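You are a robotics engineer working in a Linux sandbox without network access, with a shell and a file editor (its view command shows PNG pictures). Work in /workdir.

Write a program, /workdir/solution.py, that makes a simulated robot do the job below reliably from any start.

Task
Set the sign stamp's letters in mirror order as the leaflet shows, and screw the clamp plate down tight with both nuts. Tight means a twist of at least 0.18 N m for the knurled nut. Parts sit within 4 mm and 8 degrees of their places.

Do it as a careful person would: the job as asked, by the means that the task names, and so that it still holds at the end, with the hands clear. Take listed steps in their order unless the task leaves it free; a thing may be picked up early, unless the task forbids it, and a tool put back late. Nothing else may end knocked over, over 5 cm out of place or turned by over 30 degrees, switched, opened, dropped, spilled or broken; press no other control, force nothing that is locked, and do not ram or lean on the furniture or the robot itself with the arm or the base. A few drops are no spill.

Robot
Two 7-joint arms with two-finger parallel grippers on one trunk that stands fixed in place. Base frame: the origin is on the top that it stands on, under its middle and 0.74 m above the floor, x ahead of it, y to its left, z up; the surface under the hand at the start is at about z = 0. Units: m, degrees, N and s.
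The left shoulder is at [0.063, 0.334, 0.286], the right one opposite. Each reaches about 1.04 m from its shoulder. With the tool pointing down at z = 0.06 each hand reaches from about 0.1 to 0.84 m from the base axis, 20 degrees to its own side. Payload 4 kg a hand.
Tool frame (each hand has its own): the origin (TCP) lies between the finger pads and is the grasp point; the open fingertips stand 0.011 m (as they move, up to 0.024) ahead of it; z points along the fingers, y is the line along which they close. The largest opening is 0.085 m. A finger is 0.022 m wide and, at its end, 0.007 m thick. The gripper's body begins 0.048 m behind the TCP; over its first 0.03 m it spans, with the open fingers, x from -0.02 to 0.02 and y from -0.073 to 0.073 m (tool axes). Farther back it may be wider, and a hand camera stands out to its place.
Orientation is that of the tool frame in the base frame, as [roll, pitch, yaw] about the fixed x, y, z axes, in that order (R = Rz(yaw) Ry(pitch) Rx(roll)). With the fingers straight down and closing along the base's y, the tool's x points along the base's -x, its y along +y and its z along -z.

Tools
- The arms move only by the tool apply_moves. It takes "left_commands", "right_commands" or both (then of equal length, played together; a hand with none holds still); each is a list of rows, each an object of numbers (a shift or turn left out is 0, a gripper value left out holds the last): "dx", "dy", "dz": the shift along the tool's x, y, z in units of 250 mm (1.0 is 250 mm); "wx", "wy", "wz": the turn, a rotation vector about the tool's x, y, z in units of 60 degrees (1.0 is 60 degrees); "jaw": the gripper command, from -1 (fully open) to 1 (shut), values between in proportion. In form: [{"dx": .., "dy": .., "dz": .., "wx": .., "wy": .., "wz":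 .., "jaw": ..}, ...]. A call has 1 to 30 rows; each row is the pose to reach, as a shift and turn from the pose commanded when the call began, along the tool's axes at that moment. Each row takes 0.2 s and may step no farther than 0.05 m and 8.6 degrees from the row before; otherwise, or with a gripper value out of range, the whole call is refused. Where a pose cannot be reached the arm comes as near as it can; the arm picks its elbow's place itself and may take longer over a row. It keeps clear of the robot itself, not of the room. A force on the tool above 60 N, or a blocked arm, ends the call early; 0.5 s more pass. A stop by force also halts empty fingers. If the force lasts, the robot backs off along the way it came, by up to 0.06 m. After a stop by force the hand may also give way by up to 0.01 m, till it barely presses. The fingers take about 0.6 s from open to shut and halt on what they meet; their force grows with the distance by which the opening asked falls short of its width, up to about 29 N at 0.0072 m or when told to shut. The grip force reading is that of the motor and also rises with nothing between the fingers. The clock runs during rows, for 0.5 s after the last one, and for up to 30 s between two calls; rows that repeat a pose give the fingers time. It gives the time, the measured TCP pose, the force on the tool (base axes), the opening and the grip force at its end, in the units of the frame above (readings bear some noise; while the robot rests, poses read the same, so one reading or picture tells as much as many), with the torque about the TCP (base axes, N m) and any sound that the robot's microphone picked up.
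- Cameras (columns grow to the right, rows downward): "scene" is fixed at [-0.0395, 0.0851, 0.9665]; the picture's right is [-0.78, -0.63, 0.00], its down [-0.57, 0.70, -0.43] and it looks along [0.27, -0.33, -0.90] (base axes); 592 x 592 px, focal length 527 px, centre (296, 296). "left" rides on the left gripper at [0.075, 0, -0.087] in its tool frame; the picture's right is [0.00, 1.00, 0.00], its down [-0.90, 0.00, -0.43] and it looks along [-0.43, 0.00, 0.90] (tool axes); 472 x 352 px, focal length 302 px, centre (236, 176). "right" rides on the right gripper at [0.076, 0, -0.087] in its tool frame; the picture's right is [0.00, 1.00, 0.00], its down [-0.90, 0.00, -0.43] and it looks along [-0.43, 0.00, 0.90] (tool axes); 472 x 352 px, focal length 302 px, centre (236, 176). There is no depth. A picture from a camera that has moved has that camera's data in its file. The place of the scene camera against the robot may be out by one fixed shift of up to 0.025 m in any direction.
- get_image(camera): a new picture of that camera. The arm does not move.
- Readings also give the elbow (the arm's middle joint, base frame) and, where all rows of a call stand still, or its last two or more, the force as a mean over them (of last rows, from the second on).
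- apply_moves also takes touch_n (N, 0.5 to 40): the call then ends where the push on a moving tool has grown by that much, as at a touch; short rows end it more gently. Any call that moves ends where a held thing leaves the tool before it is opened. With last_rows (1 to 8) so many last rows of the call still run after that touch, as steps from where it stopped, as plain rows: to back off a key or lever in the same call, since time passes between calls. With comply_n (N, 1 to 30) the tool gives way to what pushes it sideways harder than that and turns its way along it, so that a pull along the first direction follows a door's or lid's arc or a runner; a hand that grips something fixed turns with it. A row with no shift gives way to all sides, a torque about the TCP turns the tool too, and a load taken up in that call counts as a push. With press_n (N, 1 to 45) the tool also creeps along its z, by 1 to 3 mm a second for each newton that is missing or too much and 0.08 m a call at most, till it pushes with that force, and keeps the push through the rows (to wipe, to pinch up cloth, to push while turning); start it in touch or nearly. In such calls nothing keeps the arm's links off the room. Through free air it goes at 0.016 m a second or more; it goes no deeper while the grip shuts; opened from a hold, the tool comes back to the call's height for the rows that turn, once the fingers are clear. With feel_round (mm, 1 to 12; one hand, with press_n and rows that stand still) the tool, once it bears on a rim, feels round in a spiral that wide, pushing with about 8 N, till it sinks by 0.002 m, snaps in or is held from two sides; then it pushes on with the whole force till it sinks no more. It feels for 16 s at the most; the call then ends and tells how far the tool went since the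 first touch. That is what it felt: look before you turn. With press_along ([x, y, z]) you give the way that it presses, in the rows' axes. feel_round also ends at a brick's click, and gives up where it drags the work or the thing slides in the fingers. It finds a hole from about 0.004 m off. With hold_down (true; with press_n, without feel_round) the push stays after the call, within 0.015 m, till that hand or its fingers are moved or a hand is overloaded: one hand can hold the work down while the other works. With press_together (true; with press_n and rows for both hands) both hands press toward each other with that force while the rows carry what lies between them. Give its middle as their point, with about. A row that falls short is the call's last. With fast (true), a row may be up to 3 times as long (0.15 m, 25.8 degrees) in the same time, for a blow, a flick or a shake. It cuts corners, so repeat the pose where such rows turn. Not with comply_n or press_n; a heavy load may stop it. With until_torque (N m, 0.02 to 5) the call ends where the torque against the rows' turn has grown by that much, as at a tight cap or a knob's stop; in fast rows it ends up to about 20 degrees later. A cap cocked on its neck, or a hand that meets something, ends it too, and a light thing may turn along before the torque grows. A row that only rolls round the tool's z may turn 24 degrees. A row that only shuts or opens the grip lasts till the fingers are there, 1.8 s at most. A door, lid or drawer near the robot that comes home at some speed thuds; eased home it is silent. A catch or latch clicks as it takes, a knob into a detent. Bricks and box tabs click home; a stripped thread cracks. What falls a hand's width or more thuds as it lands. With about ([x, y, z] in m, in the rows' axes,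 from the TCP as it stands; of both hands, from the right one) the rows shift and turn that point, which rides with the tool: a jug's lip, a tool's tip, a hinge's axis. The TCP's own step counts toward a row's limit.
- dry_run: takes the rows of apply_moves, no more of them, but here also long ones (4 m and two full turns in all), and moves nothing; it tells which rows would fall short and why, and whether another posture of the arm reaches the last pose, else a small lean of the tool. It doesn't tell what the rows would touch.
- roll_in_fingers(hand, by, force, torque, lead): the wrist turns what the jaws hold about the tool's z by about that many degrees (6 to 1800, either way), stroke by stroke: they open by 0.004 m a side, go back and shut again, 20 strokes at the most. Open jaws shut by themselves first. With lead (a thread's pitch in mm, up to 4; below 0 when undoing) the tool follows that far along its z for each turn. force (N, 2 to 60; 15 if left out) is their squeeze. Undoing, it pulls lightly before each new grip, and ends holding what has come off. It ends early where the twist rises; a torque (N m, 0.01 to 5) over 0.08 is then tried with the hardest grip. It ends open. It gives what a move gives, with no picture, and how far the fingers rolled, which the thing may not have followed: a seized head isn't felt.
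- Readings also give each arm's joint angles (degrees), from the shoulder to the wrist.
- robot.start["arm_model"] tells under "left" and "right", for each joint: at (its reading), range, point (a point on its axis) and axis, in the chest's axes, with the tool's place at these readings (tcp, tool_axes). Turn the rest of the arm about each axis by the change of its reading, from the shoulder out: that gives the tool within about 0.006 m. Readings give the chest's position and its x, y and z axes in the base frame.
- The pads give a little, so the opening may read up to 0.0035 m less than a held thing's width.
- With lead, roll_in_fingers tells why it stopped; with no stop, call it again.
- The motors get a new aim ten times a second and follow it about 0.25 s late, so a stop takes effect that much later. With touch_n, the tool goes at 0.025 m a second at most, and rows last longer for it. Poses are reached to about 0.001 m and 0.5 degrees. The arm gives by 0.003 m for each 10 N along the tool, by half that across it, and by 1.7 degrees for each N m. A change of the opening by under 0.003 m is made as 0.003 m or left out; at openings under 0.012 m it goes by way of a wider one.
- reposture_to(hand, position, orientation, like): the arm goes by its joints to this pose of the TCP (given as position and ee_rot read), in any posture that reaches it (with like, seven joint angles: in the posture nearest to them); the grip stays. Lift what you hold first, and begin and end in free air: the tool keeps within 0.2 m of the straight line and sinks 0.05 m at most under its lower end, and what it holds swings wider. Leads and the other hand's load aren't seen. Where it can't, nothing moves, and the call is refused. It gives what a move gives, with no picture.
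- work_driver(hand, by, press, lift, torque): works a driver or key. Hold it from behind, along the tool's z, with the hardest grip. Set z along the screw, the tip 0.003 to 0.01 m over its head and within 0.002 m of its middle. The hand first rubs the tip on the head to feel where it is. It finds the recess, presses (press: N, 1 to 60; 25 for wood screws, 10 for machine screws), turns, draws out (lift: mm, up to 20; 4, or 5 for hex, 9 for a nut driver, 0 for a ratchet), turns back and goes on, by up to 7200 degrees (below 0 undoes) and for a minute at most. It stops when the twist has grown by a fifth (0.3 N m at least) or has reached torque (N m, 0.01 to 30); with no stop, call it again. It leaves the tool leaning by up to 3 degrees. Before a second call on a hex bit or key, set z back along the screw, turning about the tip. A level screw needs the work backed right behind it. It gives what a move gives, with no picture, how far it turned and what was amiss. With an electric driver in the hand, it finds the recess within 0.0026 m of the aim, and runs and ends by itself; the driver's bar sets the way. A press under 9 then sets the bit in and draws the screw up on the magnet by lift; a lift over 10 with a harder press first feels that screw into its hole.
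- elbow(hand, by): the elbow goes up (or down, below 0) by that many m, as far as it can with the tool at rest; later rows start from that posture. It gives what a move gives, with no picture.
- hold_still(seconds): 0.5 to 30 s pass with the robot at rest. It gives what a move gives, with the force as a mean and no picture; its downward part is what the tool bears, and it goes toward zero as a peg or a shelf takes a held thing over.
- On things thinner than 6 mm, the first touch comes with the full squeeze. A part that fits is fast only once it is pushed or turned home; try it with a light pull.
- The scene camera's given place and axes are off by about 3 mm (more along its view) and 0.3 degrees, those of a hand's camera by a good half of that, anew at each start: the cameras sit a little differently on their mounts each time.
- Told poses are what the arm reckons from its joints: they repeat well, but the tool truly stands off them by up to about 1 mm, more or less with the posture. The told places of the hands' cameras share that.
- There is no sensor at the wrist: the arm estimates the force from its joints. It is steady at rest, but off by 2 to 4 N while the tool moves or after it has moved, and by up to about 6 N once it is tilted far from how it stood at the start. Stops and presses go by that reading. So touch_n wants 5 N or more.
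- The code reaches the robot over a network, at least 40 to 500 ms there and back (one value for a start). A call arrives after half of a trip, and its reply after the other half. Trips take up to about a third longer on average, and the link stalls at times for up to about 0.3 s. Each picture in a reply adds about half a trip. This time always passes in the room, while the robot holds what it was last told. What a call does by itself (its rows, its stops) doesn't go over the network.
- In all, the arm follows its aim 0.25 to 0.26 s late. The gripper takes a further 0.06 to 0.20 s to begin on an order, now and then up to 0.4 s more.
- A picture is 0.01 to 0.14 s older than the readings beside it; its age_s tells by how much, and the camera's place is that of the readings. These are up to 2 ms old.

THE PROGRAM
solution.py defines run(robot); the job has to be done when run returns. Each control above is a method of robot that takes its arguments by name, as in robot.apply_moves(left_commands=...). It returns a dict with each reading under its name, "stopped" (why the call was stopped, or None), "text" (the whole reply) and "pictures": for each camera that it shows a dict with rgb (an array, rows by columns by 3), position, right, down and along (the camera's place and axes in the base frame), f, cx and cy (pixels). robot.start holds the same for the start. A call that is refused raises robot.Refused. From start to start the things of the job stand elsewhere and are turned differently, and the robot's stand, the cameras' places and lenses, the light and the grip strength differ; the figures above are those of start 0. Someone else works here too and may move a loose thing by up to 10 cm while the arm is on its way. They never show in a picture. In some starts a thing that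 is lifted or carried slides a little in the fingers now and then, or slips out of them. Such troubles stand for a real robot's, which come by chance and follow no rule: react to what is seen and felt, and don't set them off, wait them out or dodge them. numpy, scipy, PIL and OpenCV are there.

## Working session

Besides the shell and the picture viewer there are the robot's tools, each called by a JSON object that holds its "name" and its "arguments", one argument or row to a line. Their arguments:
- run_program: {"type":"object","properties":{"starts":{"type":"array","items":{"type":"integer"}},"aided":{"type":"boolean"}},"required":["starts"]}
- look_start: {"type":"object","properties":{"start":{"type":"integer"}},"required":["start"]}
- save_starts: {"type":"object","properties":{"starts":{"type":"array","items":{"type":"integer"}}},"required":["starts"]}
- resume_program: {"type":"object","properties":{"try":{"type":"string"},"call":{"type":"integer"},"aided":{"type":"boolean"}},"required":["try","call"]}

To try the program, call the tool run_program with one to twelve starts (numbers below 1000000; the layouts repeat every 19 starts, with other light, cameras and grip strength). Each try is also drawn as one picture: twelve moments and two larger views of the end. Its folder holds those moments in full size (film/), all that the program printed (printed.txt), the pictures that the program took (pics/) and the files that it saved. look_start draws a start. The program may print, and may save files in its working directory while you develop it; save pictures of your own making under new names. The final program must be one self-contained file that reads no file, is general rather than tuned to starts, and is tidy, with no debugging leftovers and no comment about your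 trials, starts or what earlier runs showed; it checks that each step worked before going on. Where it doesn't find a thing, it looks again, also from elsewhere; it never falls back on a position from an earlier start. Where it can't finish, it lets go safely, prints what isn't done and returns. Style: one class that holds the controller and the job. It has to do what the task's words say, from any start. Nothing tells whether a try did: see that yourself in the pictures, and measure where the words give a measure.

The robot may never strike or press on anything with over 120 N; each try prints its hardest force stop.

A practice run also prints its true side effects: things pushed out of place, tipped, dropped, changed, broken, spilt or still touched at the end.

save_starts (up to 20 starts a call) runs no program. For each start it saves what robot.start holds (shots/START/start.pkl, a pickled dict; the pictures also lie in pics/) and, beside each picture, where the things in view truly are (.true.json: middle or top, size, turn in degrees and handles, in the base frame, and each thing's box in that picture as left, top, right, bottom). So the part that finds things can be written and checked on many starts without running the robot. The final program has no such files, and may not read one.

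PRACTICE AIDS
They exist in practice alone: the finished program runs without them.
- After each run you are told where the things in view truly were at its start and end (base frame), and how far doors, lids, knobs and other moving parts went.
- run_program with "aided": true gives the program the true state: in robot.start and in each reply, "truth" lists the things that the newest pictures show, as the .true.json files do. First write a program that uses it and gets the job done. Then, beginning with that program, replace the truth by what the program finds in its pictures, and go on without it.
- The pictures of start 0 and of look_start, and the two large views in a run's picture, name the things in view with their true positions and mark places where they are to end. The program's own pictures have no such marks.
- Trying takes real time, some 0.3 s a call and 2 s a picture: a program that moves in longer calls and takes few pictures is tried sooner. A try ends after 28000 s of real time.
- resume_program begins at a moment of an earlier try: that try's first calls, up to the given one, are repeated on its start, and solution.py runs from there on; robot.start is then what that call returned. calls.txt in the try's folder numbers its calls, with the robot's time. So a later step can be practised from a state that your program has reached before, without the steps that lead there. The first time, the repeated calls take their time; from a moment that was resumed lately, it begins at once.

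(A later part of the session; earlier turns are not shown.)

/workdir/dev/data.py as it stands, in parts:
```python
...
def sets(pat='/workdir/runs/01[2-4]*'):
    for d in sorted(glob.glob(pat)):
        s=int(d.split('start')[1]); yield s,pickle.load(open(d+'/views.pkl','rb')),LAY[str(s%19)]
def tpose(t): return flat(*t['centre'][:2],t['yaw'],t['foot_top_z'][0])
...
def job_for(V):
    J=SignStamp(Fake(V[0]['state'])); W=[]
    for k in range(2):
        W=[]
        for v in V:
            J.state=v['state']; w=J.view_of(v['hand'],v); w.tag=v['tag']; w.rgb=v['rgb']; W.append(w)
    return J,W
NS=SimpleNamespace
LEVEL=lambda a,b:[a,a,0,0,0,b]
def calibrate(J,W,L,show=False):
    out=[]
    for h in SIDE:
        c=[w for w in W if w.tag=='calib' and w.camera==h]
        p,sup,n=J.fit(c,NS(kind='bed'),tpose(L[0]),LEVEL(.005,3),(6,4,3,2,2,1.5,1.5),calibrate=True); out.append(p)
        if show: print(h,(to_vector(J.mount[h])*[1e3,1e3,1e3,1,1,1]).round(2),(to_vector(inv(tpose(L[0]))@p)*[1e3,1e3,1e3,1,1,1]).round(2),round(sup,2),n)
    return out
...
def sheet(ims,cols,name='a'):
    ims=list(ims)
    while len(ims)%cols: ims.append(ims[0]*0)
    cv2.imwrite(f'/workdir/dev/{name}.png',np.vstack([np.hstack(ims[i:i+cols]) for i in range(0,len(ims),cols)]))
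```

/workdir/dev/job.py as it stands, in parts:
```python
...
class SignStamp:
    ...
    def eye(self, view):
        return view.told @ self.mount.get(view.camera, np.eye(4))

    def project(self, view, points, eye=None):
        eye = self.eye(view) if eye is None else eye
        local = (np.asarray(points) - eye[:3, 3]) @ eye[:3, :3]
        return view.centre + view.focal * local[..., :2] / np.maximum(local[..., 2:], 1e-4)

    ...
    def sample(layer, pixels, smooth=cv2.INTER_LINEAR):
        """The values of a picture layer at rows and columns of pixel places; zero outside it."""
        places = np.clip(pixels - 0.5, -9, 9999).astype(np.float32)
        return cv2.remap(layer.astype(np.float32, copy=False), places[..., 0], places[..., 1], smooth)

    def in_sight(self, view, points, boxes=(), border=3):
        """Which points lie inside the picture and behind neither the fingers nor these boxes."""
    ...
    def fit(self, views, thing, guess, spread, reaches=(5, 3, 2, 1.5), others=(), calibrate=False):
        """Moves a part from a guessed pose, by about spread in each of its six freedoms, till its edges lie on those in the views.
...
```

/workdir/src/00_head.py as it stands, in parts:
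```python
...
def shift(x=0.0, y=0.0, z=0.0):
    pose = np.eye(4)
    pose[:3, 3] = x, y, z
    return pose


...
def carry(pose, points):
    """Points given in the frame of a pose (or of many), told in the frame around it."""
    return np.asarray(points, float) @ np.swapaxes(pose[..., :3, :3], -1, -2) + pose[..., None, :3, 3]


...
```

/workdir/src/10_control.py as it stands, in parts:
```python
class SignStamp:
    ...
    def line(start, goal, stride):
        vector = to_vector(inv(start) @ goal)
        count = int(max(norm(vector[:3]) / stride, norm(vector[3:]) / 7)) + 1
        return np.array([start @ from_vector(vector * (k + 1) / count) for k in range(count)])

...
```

View /workdir/dev/a.png

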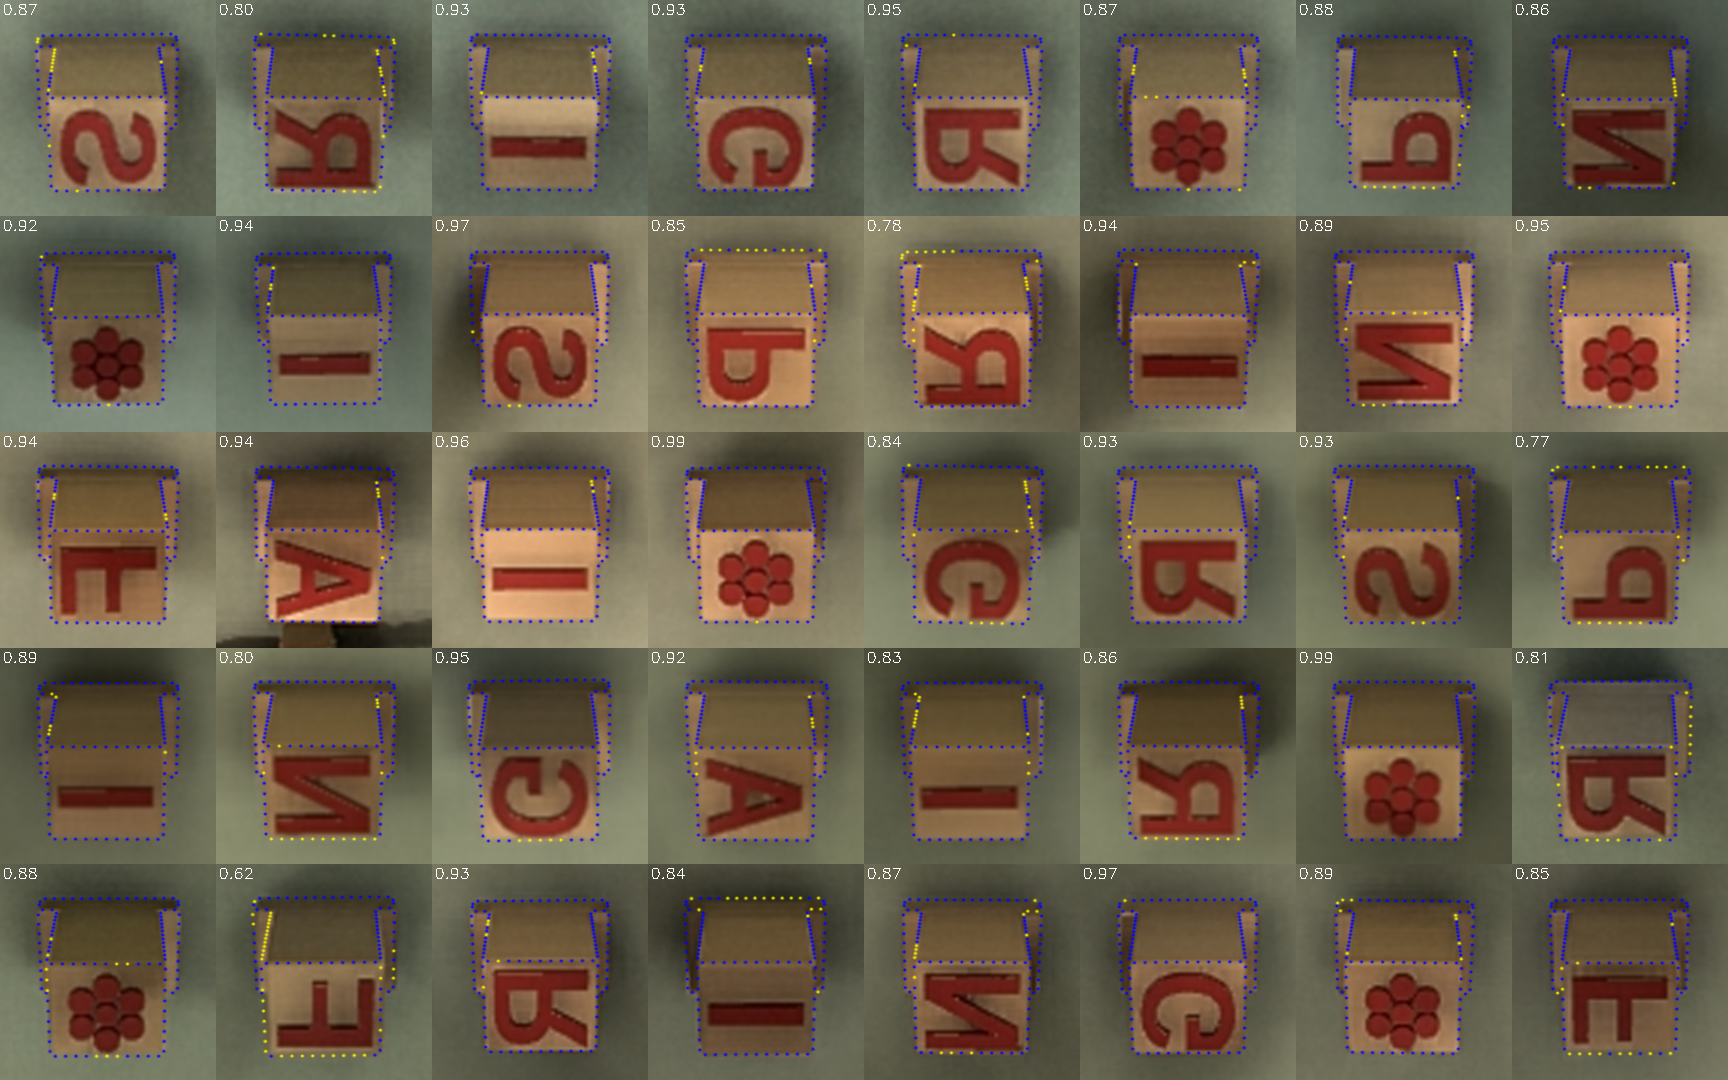

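```bash
cd /workdir/dev; cat > t3.py <<'E'
from data import *
import collections
acc=collections.defaultdict(list); N=260; res=1e-4
u=(np.arange(N)+.5-N/2)*res; G=np.stack(np.broadcast_arrays(u[None],-u[:,None],0.037),-1)
for s,V,L in sets():
    J,W=job_for(V); calibrate(J,W,L)
    for w in W:
        if w.tag in('survey','start'): continue
        for t in L:
            if 'stamp' not in t['name']: continue
            T=tpose(t); ray=J.eye(w)[:3,3]-T[:3,3]-[0,0,.037]
            if norm(ray)>.24 or ray[2]/norm(ray)<.78 or not J.in_sight(w,carry(T,[[x,y,.037] for x in(-.012,.012) for y in(-.012,.012)])).all(): continue
            p,sup,n=J.fit([w],NS(kind='stamp'),T,LEVEL(.003,4),(3,2,1.5))
            if sup<.82: continue
            g=J.sample(w.rgb[...,1],J.project(w,carry(p,G)),cv2.INTER_CUBIC); r=J.sample(w.rgb[...,0],J.project(w,carry(p,G)),cv2.INTER_CUBIC)
            rd=J.sample(w.redness,J.project(w,carry(p,G)))
            core=rd[40:220,45:215]; m=core>.35; gi=g[40:220,45:215]
            lo,hi=np.median(gi[m]),np.median(gi[core<.03]); f=np.clip((hi-g)/(hi-lo),0,1.3)
            f=np.minimum(f,1)*(cv2.dilate((rd>.2).astype(np.uint8),np.ones((13,13)))>0)
            name=t['name'].split()[-2]; name=name.upper() if len(name)==1 else name
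            d=(inv(p)[:3,:3]@ray); d=-d[:2]/d[2]*.002
            acc[name].append((f,d))
            if name in('I','N','daisy'): acc[name].append((f[::-1,::-1],-d))
pickle.dump(dict(acc),open('glyphs.pkl','wb')); print({k:len(v) for k,v in acc.items()})
E
python t3.py; cat > t4.py <<'E'
from data import *
acc=pickle.load(open('glyphs.pkl','rb')); N=260; ims=[]; out={}
for k,v in acc.items():
    # the silhouette is the top outline smeared by d; keep only the unsmeared side by eroding along d
    fs=[]
    for f,d in v:
        sh=lambda a:ndimage.shift(f,(d[1]*1e4*a,-d[0]*1e4*a),order=1)
        fs.append(np.minimum(f,sh(-1)))
    alt=[np.minimum(f,ndimage.shift(f,(d[1]*1e4,-d[0]*1e4),order=1)) for f,d in v]
    a,b=np.median(fs,0),np.median(alt,0); m=a if np.std(fs,0).mean()<np.std(alt,0).mean() else b
    print(k,np.std(fs,0).mean().round(3),np.std(alt,0).mean().round(3))
    im=cv2.resize((m*255).astype(np.uint8),None,fx=1.5,fy=1.5); im=cv2.cvtColor(im,8)//2+60
    for i in range(-12,13,2):
        p=int((130+i*10)*1.5); cv2.line(im,(p,0),(p,390),(0,120,0) if i else (0,255,0),1); cv2.line(im,(0,p),(390,p),(0,120,0) if i else (0,255,0),1)
    cs,h=cv2.findContours((m>.5).astype(np.uint8),cv2.RETR_CCOMP,cv2.CHAIN_APPROX_NONE)
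    for c in cs:
        if cv2.contourArea(c)<150: continue
        p=cv2.approxPolyDP(c,2.2,True)[:,0]; cv2.polylines(im,[((p+.5)*1.5).astype(int)],True,(0,0,255),1); out.setdefault(k,[]).append(np.c_[p[:,0]-129.5,129.5-p[:,1]].round().astype(int).tolist())
    ims.append(im)
sheet(ims,5)
for k in out: print(k,[' '.join('%d,%d'%tuple(q) for q in r) for r in out[k]])
E
python t4.py
```

```text
{'S': 11, 'N': 18, 'G': 11, 'daisy': 34, 'I': 38, 'R': 15, 'F': 7, 'P': 4, 'A': 7}
S 0.034 0.073
N 0.059 0.133
G 0.043 0.099
daisy 0.031 0.068
I 0.019 0.057
R 0.041 0.097
F 0.029 0.082
P 0.026 0.071
A 0.027 0.076
S ['-44,82 -64,62 -66,48 -36,42 -18,60 8,62 24,58 32,48 32,40 22,28 -36,10 -52,4 -66,-8 -74,-28 -72,-52 -68,-64 -50,-80 -18,-88 28,-88 54,-76 64,-66 72,-52 74,-44 70,-42 44,-36 26,-56 0,-62 -18,-60 -32,-54 -38,-48 -38,-34 -22,-18 28,-6 56,8 64,22 68,40 66,54 58,68 40,82 12,88 -10,90']
N ['-74,88 -76,-86 -72,-90 -38,-90 -32,-86 16,-8 36,0 40,-2 44,-86 50,-90 74,-88 76,86 72,90 38,90 32,86 -16,8 -36,0 -40,2 -44,86 -50,90']
G ['12,88 -26,88 -42,82 -64,68 -74,48 -66,42 -44,36 -38,48 -24,58 6,60 28,50 40,36 46,0 42,-26 24,-52 8,-60 -22,-58 -44,-46 -46,-28 -42,-24 -14,-22 -8,-18 -10,0 -12,4 -62,4 -80,2 -78,-60 -58,-76 -26,-88 2,-90 34,-82 56,-66 74,-36 76,26 66,54 50,72 36,82']
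daisy ['-38,68 -46,62 -50,50 -46,28 -68,20 -74,12 -78,2 -74,-12 -66,-20 -48,-30 -50,-54 -40,-66 -24,-70 -8,-64 6,-62 22,-70 38,-68 46,-62 50,-50 46,-28 68,-20 74,-12 78,-2 74,12 66,20 48,30 50,54 40,66 24,70 8,64 -6,62 -22,70']
I ['12,90 -16,88 -18,82 -18,-82 -12,-90 16,-88 18,-82 18,82']
R ['76,90 -20,88 -44,82 -60,70 -70,46 -68,20 -54,-4 -40,-14 -36,-20 -72,-80 -74,-90 -38,-88 -8,-36 4,-22 40,-22 44,-30 46,-86 78,-86 78,82', '-30,50 -18,58 -6,60 40,58 44,48 42,10 22,8 -16,10 -32,24 -34,34']
F ['-64,88 -66,66 -62,62 20,60 24,58 28,46 28,10 24,6 -62,2 -62,-22 24,-24 28,-38 28,-86 34,-90 62,-88 66,22 64,88']
P ['-58,76 -72,58 -74,22 -68,2 -56,-12 -34,-24 30,-28 36,-36 36,-86 70,-86 70,86 66,90 -16,90 -40,86', '34,58 34,6 30,4 -16,2 -34,18 -36,44 -30,52 -8,60 22,60']
A ['-18,88 -38,40 -52,-12 -76,-80 -76,-90 -48,-90 -38,-68 -34,-52 -26,-44 28,-44 36,-56 48,-90 76,-88 62,-38 22,82 18,88', '4,26 8,22 8,12 16,0 14,-10 -10,-6 -4,12 0,4 6,10 2,14']
```

View /workdir/dev/a.png

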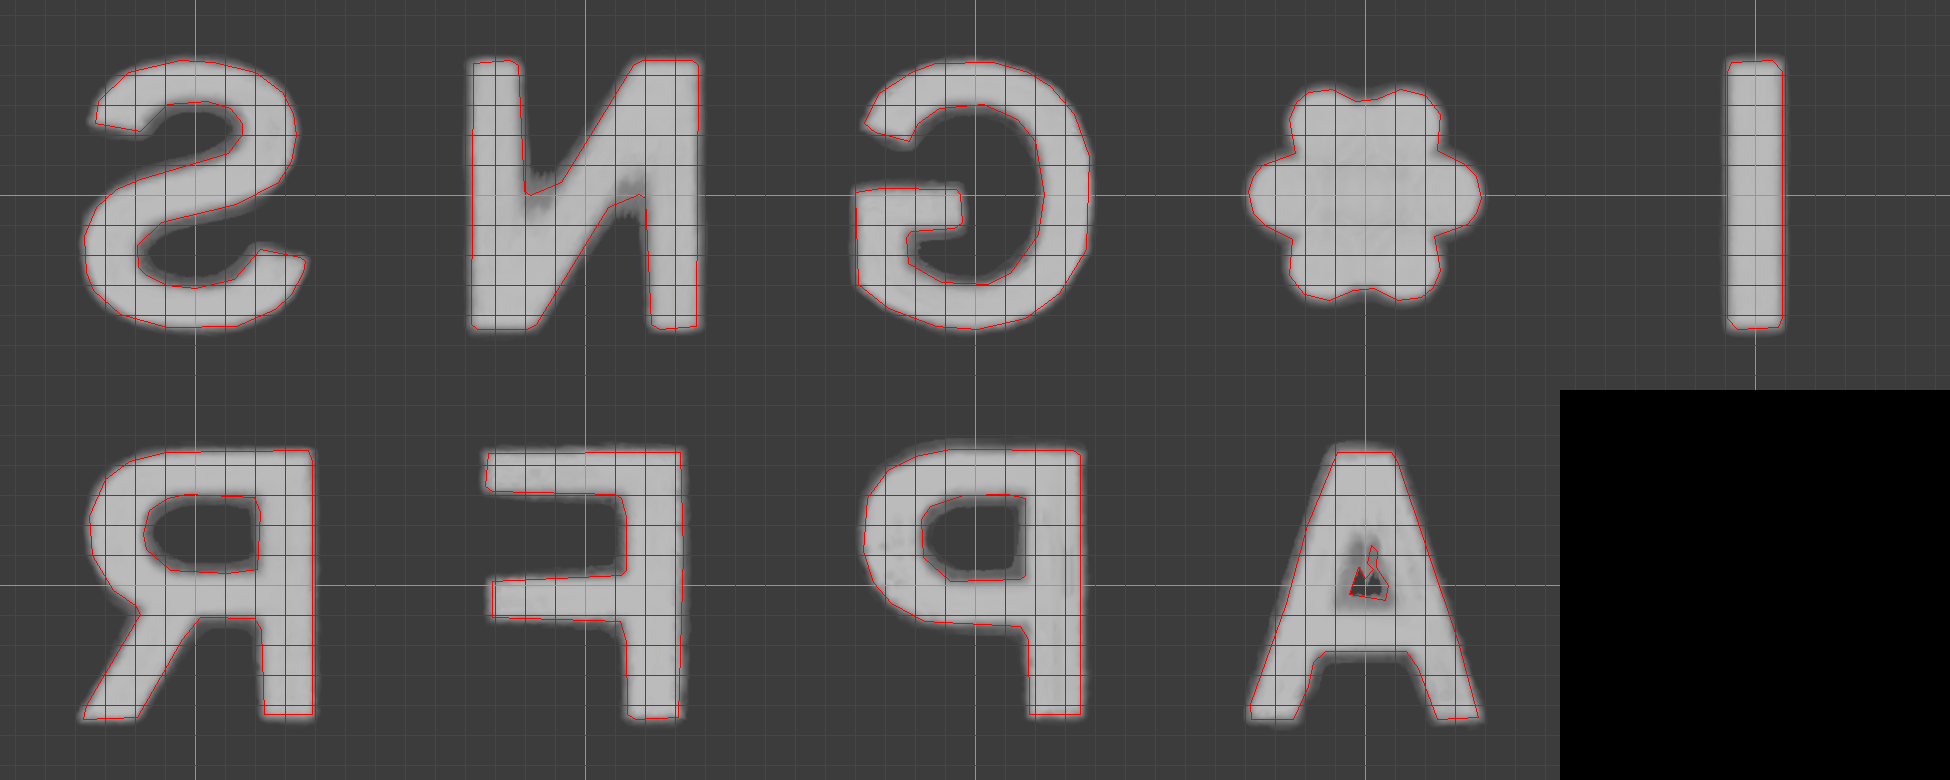

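```bash
cd /workdir && ls && ls src dev runs && cat src/00_head.py src/10_control.py
```

```text
__pycache__
dev
pics
runs
shots
solution.py
src
start0
dev:
a.png
b.png
ba.pkl
ba.py
ba2.py
base.py
build.sh
collect.py
data.py
geo.py
glyphs.pkl
grid.py
job.py
kin.py
lay.py
layouts.json
m.py
m0.png
m1.png
m2.png
m3.png
mont.py
show.py
t1.py
t2.py
t3.py
t4.py

runs:
002_start1
003_start0
005_start0
006_start0
007_start0
008_start0
009_start0
010_start0
011_start0
012_start1
013_start20
014_start12
014_start17
014_start2
014_start5
014_start8
014_start9

src:
00_head.py
10_control.py
20_plan.py
30_look.py
"""Sets the letters of a sign stamp in mirror order and screws the clamp plate down with both nuts.

Lengths are in metres and angles in degrees. A pose is a 4 x 4 matrix. The frame of a part has its
origin in the middle of its underside; on the bed and on a stamp, x runs along the row of letters
and y towards their heads.
"""
import itertools
from types import SimpleNamespace

import cv2
import numpy as np
from numpy.linalg import inv, norm
from scipy import ndimage
from scipy.optimize import least_squares, linear_sum_assignment
from scipy.spatial.transform import Rotation


def turn(axis, degrees):
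    """Poses that turn about the x, y or z axis."""
    angle = np.radians(np.asarray(degrees, float))
    i, j = {"x": (1, 2), "y": (2, 0), "z": (0, 1)}[axis]
    pose = np.tile(np.eye(4), angle.shape + (1, 1))
    pose[..., i, i] = pose[..., j, j] = np.cos(angle)
    pose[..., j, i], pose[..., i, j] = np.sin(angle), -np.sin(angle)
    return pose


def shift(x=0.0, y=0.0, z=0.0):
    pose = np.eye(4)
    pose[:3, 3] = x, y, z
    return pose


def flat(x, y, yaw, z=0.0):
    return shift(x, y, z) @ turn("z", yaw)


def from_vector(vector):
    """The pose with this shift and this rotation vector."""
    pose = shift(*vector[:3])
    pose[:3, :3] = Rotation.from_rotvec(np.radians(vector[3:])).as_matrix()
    return pose


def to_vector(pose):
    spin = np.degrees(Rotation.from_matrix(pose[..., :3, :3]).as_rotvec())
    return np.concatenate([pose[..., :3, 3], spin], axis=-1)


def carry(pose, points):
    """Points given in the frame of a pose (or of many), told in the frame around it."""
    return np.asarray(points, float) @ np.swapaxes(pose[..., :3, :3], -1, -2) + pose[..., None, :3, 3]


def yaw_of(pose):
    return np.degrees(np.arctan2(pose[1, 0], pose[0, 0]))


def lean_of(pose):
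    """How far the z axis stands off the vertical."""
    return np.degrees(np.arccos(np.clip(pose[2, 2], -1, 1)))


def apart(first, second):
    """The level distance between two poses."""
    return norm(first[:2, 3] - second[:2, 3])


def wrap(degrees):
    return (degrees + 180) % 360 - 180


def box(x, y, z):
    """A box from its three spans, as its pose and its half sizes."""
    spans = np.array([x, y, z], float)
    return shift(*spans.mean(axis=1)), abs(spans[:, 1] - spans[:, 0]) / 2


# What the leaflet shows, from left to right as seen from above; the upper row comes first.
ROWS = ((0.021, ("G", "N", "I", "R", "P", "S")), (-0.021, ("daisy", "R", "I", "A", "F", "daisy")))
SAME_UPSIDE_DOWN = ("I", "N", "daisy")

# The parts.
STAMP_WIDTH, STAMP_DEPTH, STAMP_BODY, STAMP_TOP = 0.0196, 0.022, 0.035, 0.037
FOOT_DEPTH, FOOT_TOP = 0.030, 0.007
BED_LENGTH, BED_WIDTH, BED_TOP = 0.244, 0.090, 0.0184
POCKET_LENGTH, POCKET_WIDTH, POCKET_FLOOR, PITCH = 0.1214, 0.031, 0.012, 0.020
STUD_X, STUD_RADIUS, STUD_TOP = 0.100, 0.003, 0.037
PLATE_LENGTH, PLATE_WIDTH, PLATE_THICK = 0.232, 0.082, 0.006
WINDOW_LENGTH, WINDOW_WIDTH, HOLE_RADIUS = 0.126, 0.024, 0.0035
PLATE_ON_REST, PLATE_ON_BED = 0.014, POCKET_FLOOR + FOOT_TOP
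NUT_RADIUS, NUT_THICK, NUT_BORE, THREAD_PITCH_MM = 0.013, 0.010, 0.003, 1.0
LEAFLET_WIDTH, LEAFLET_LENGTH, LEAFLET_LEAN = 0.42, 0.297, 27.0


def block(length, width, bottom, top, x=0.0, y=0.0):
    return box((x - length / 2, x + length / 2), (y - width / 2, y + width / 2), (bottom, top))


SOLIDS = {
    "stamp": [block(STAMP_WIDTH, FOOT_DEPTH, 0, FOOT_TOP), block(STAMP_WIDTH, STAMP_DEPTH, 0, STAMP_TOP)],
    "nut": [(turn("z", a) @ shift(z=NUT_THICK / 2), np.array([0.012, 0.005, NUT_THICK / 2])) for a in (0, 45, 90, 135)],
    "bed": [block(BED_LENGTH, BED_WIDTH, 0, BED_TOP)] + [block(0.006, 0.006, 0, STUD_TOP, x) for x in (-STUD_X, STUD_X)],
    "plate": [block(PLATE_LENGTH, PLATE_WIDTH, 0, PLATE_THICK)],
    "rest": [block(0.012, 0.09, 0, PLATE_ON_REST, x) for x in (-0.078, 0.078)] + [block(0.168, 0.014, 0, PLATE_ON_REST)],
    "leaflet": [(turn("x", -LEAFLET_LEAN) @ shift(0, 0.04, LEAFLET_LENGTH / 2),
                 np.array([LEAFLET_WIDTH / 2, 0.04, LEAFLET_LENGTH / 2]))],
}

OPAQUE = {"stamp": [block(STAMP_WIDTH, FOOT_DEPTH, 0, FOOT_TOP), block(STAMP_WIDTH, STAMP_DEPTH, 0, STAMP_BODY)]}

# The outlines of the raised glyphs as seen from above, as x, y pairs in tenths of a millimetre.
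GLYPHS = {}

# The robot.
SIDE = {"left": 1.0, "right": -1.0}
SHOULDER = {hand: np.array([0.06, 0.33 * side, 0.286]) for hand, side in SIDE.items()}
UPPER_ARM, FOREARM, WRIST_TO_TCP, FULL_OPENING = 0.4208, 0.3143, 0.3095, 0.085
WRIST_REACH, ROLL_RANGE = (0.252, 0.722), 176.0
MAST_BOX = box((-0.09, 0.073), (-0.025, 0.025), (0.06, 0.096))
MAST_RODS = [((0, 0, -0.03), (0, 0, 0.02), 0.05), ((0, 0, 0.02), (0, 0, 0.1), 0.033), ((0, 0, 0.1), (-0.185, 0, 0.7), 0.02)]
DOWN = turn("x", 180)  # the tool points down, with its camera on the +x side
MAP_CORNER, MAP_SHAPE, MAP_CELL = np.array([-0.15, -0.75, 0.0]), (90, 150, 32), 0.01


class SignStamp:
    """Drives both arms, finds the parts with the hand cameras and does the job."""

    def __init__(self, robot):
        self.robot = robot
        self.state = robot.start
        self.random = np.random.default_rng(0)
        self.mount = {hand: np.eye(4) for hand in SIDE}  # from each camera's told pose to its true one
        self.table_tint = {}
        self.outlines = {}
        self.things = []
        self.bed = self.plate = self.leaflet = None
        self.held = {hand: None for hand in SIDE}  # the thing in each hand; its grip is its pose in the tool frame
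        self.seen_free = np.zeros(MAP_SHAPE, bool)
        self.explained = np.zeros(MAP_SHAPE[:2], bool)
        self.clutter = None
        self.idle = set()

    # ---------------------------------------------------------------- control

    def tool(self, hand):
        pose = shift(*self.state[hand + "_position"])
        pose[:3, :3] = Rotation.from_euler("xyz", self.state[hand + "_ee_rot"], degrees=True).as_matrix()
        return pose

    def opening(self, hand):
        return self.state[hand + "_gripper_width"]

    def rows(self, hand, poses):
        """Tool poses as the robot's rows, with turns that run on smoothly past half a circle."""
        steps = to_vector(inv(self.tool(hand)) @ np.asarray(poses))
        for before, spin in zip(steps[:, 3:], steps[1:, 3:]):
            other_way = spin * (1 - 360 / max(norm(spin), 1e-6))
            if norm(other_way - before) < norm(spin - before):
                spin[:] = other_way
        steps /= [0.25] * 3 + [60] * 3
        return [dict(zip(("dx", "dy", "dz", "wx", "wy", "wz"), step.tolist())) for step in steps]

    def play(self, hand, poses, opening=None, **options):
        """Runs the tool through poses; gives the reason if it did not get to the last."""
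        self.idle.discard(hand)
        for first in range(0, len(poses), 30):
            rows = self.rows(hand, poses[first:first + 30])
            if opening is not None:
                rows = [dict(row, jaw=float(np.clip(1 - 2 * opening / FULL_OPENING, -1, 1))) for row in rows]
            self.state = self.robot.apply_moves(**{hand + "_commands": rows}, **options)
            if self.state["stopped"]:
                return self.state["stopped"]
            if any("out of reach" in key for key in self.state):
                return "out of reach"
        return None

    @staticmethod
    def line(start, goal, stride):
        vector = to_vector(inv(start) @ goal)
        count = int(max(norm(vector[:3]) / stride, norm(vector[3:]) / 7)) + 1
        return np.array([start @ from_vector(vector * (k + 1) / count) for k in range(count)])

    def straight(self, hand, goal, stride=0.025, **options):
        return self.play(hand, self.line(self.tool(hand), goal, stride), **options)

    def lift(self, hand, height, **options):
        return self.straight(hand, shift(z=height) @ self.tool(hand), **options)

    def set_jaw(self, hand, opening):
        self.play(hand, [self.tool(hand)], opening)

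    def can_follow(self, hand, poses):
        """Asks the robot whether its arm gets through these poses."""
        picks = np.unique(np.linspace(0, len(poses) - 1, 30).round().astype(int))
        try:
            reply = self.robot.dry_run(**{hand + "_commands": self.rows(hand, np.asarray(poses)[picks])})
        except self.robot.Refused:
            return False
        return not any("fall short" in key for key in reply)

    def reposture(self, hand, pose):
        """Goes by the joints to a pose where the tool stands already, with the elbow straight up."""
        orientation = Rotation.from_matrix(pose[:3, :3]).as_euler("xyz", degrees=True)
        try:
            self.state = self.robot.reposture_to(hand=hand, position=pose[:3, 3].tolist(), orientation=orientation.tolist(),
                                                 like=self.joints_for(hand, pose).tolist())
        except self.robot.Refused:
            return False
        return not self.state["stopped"]
```

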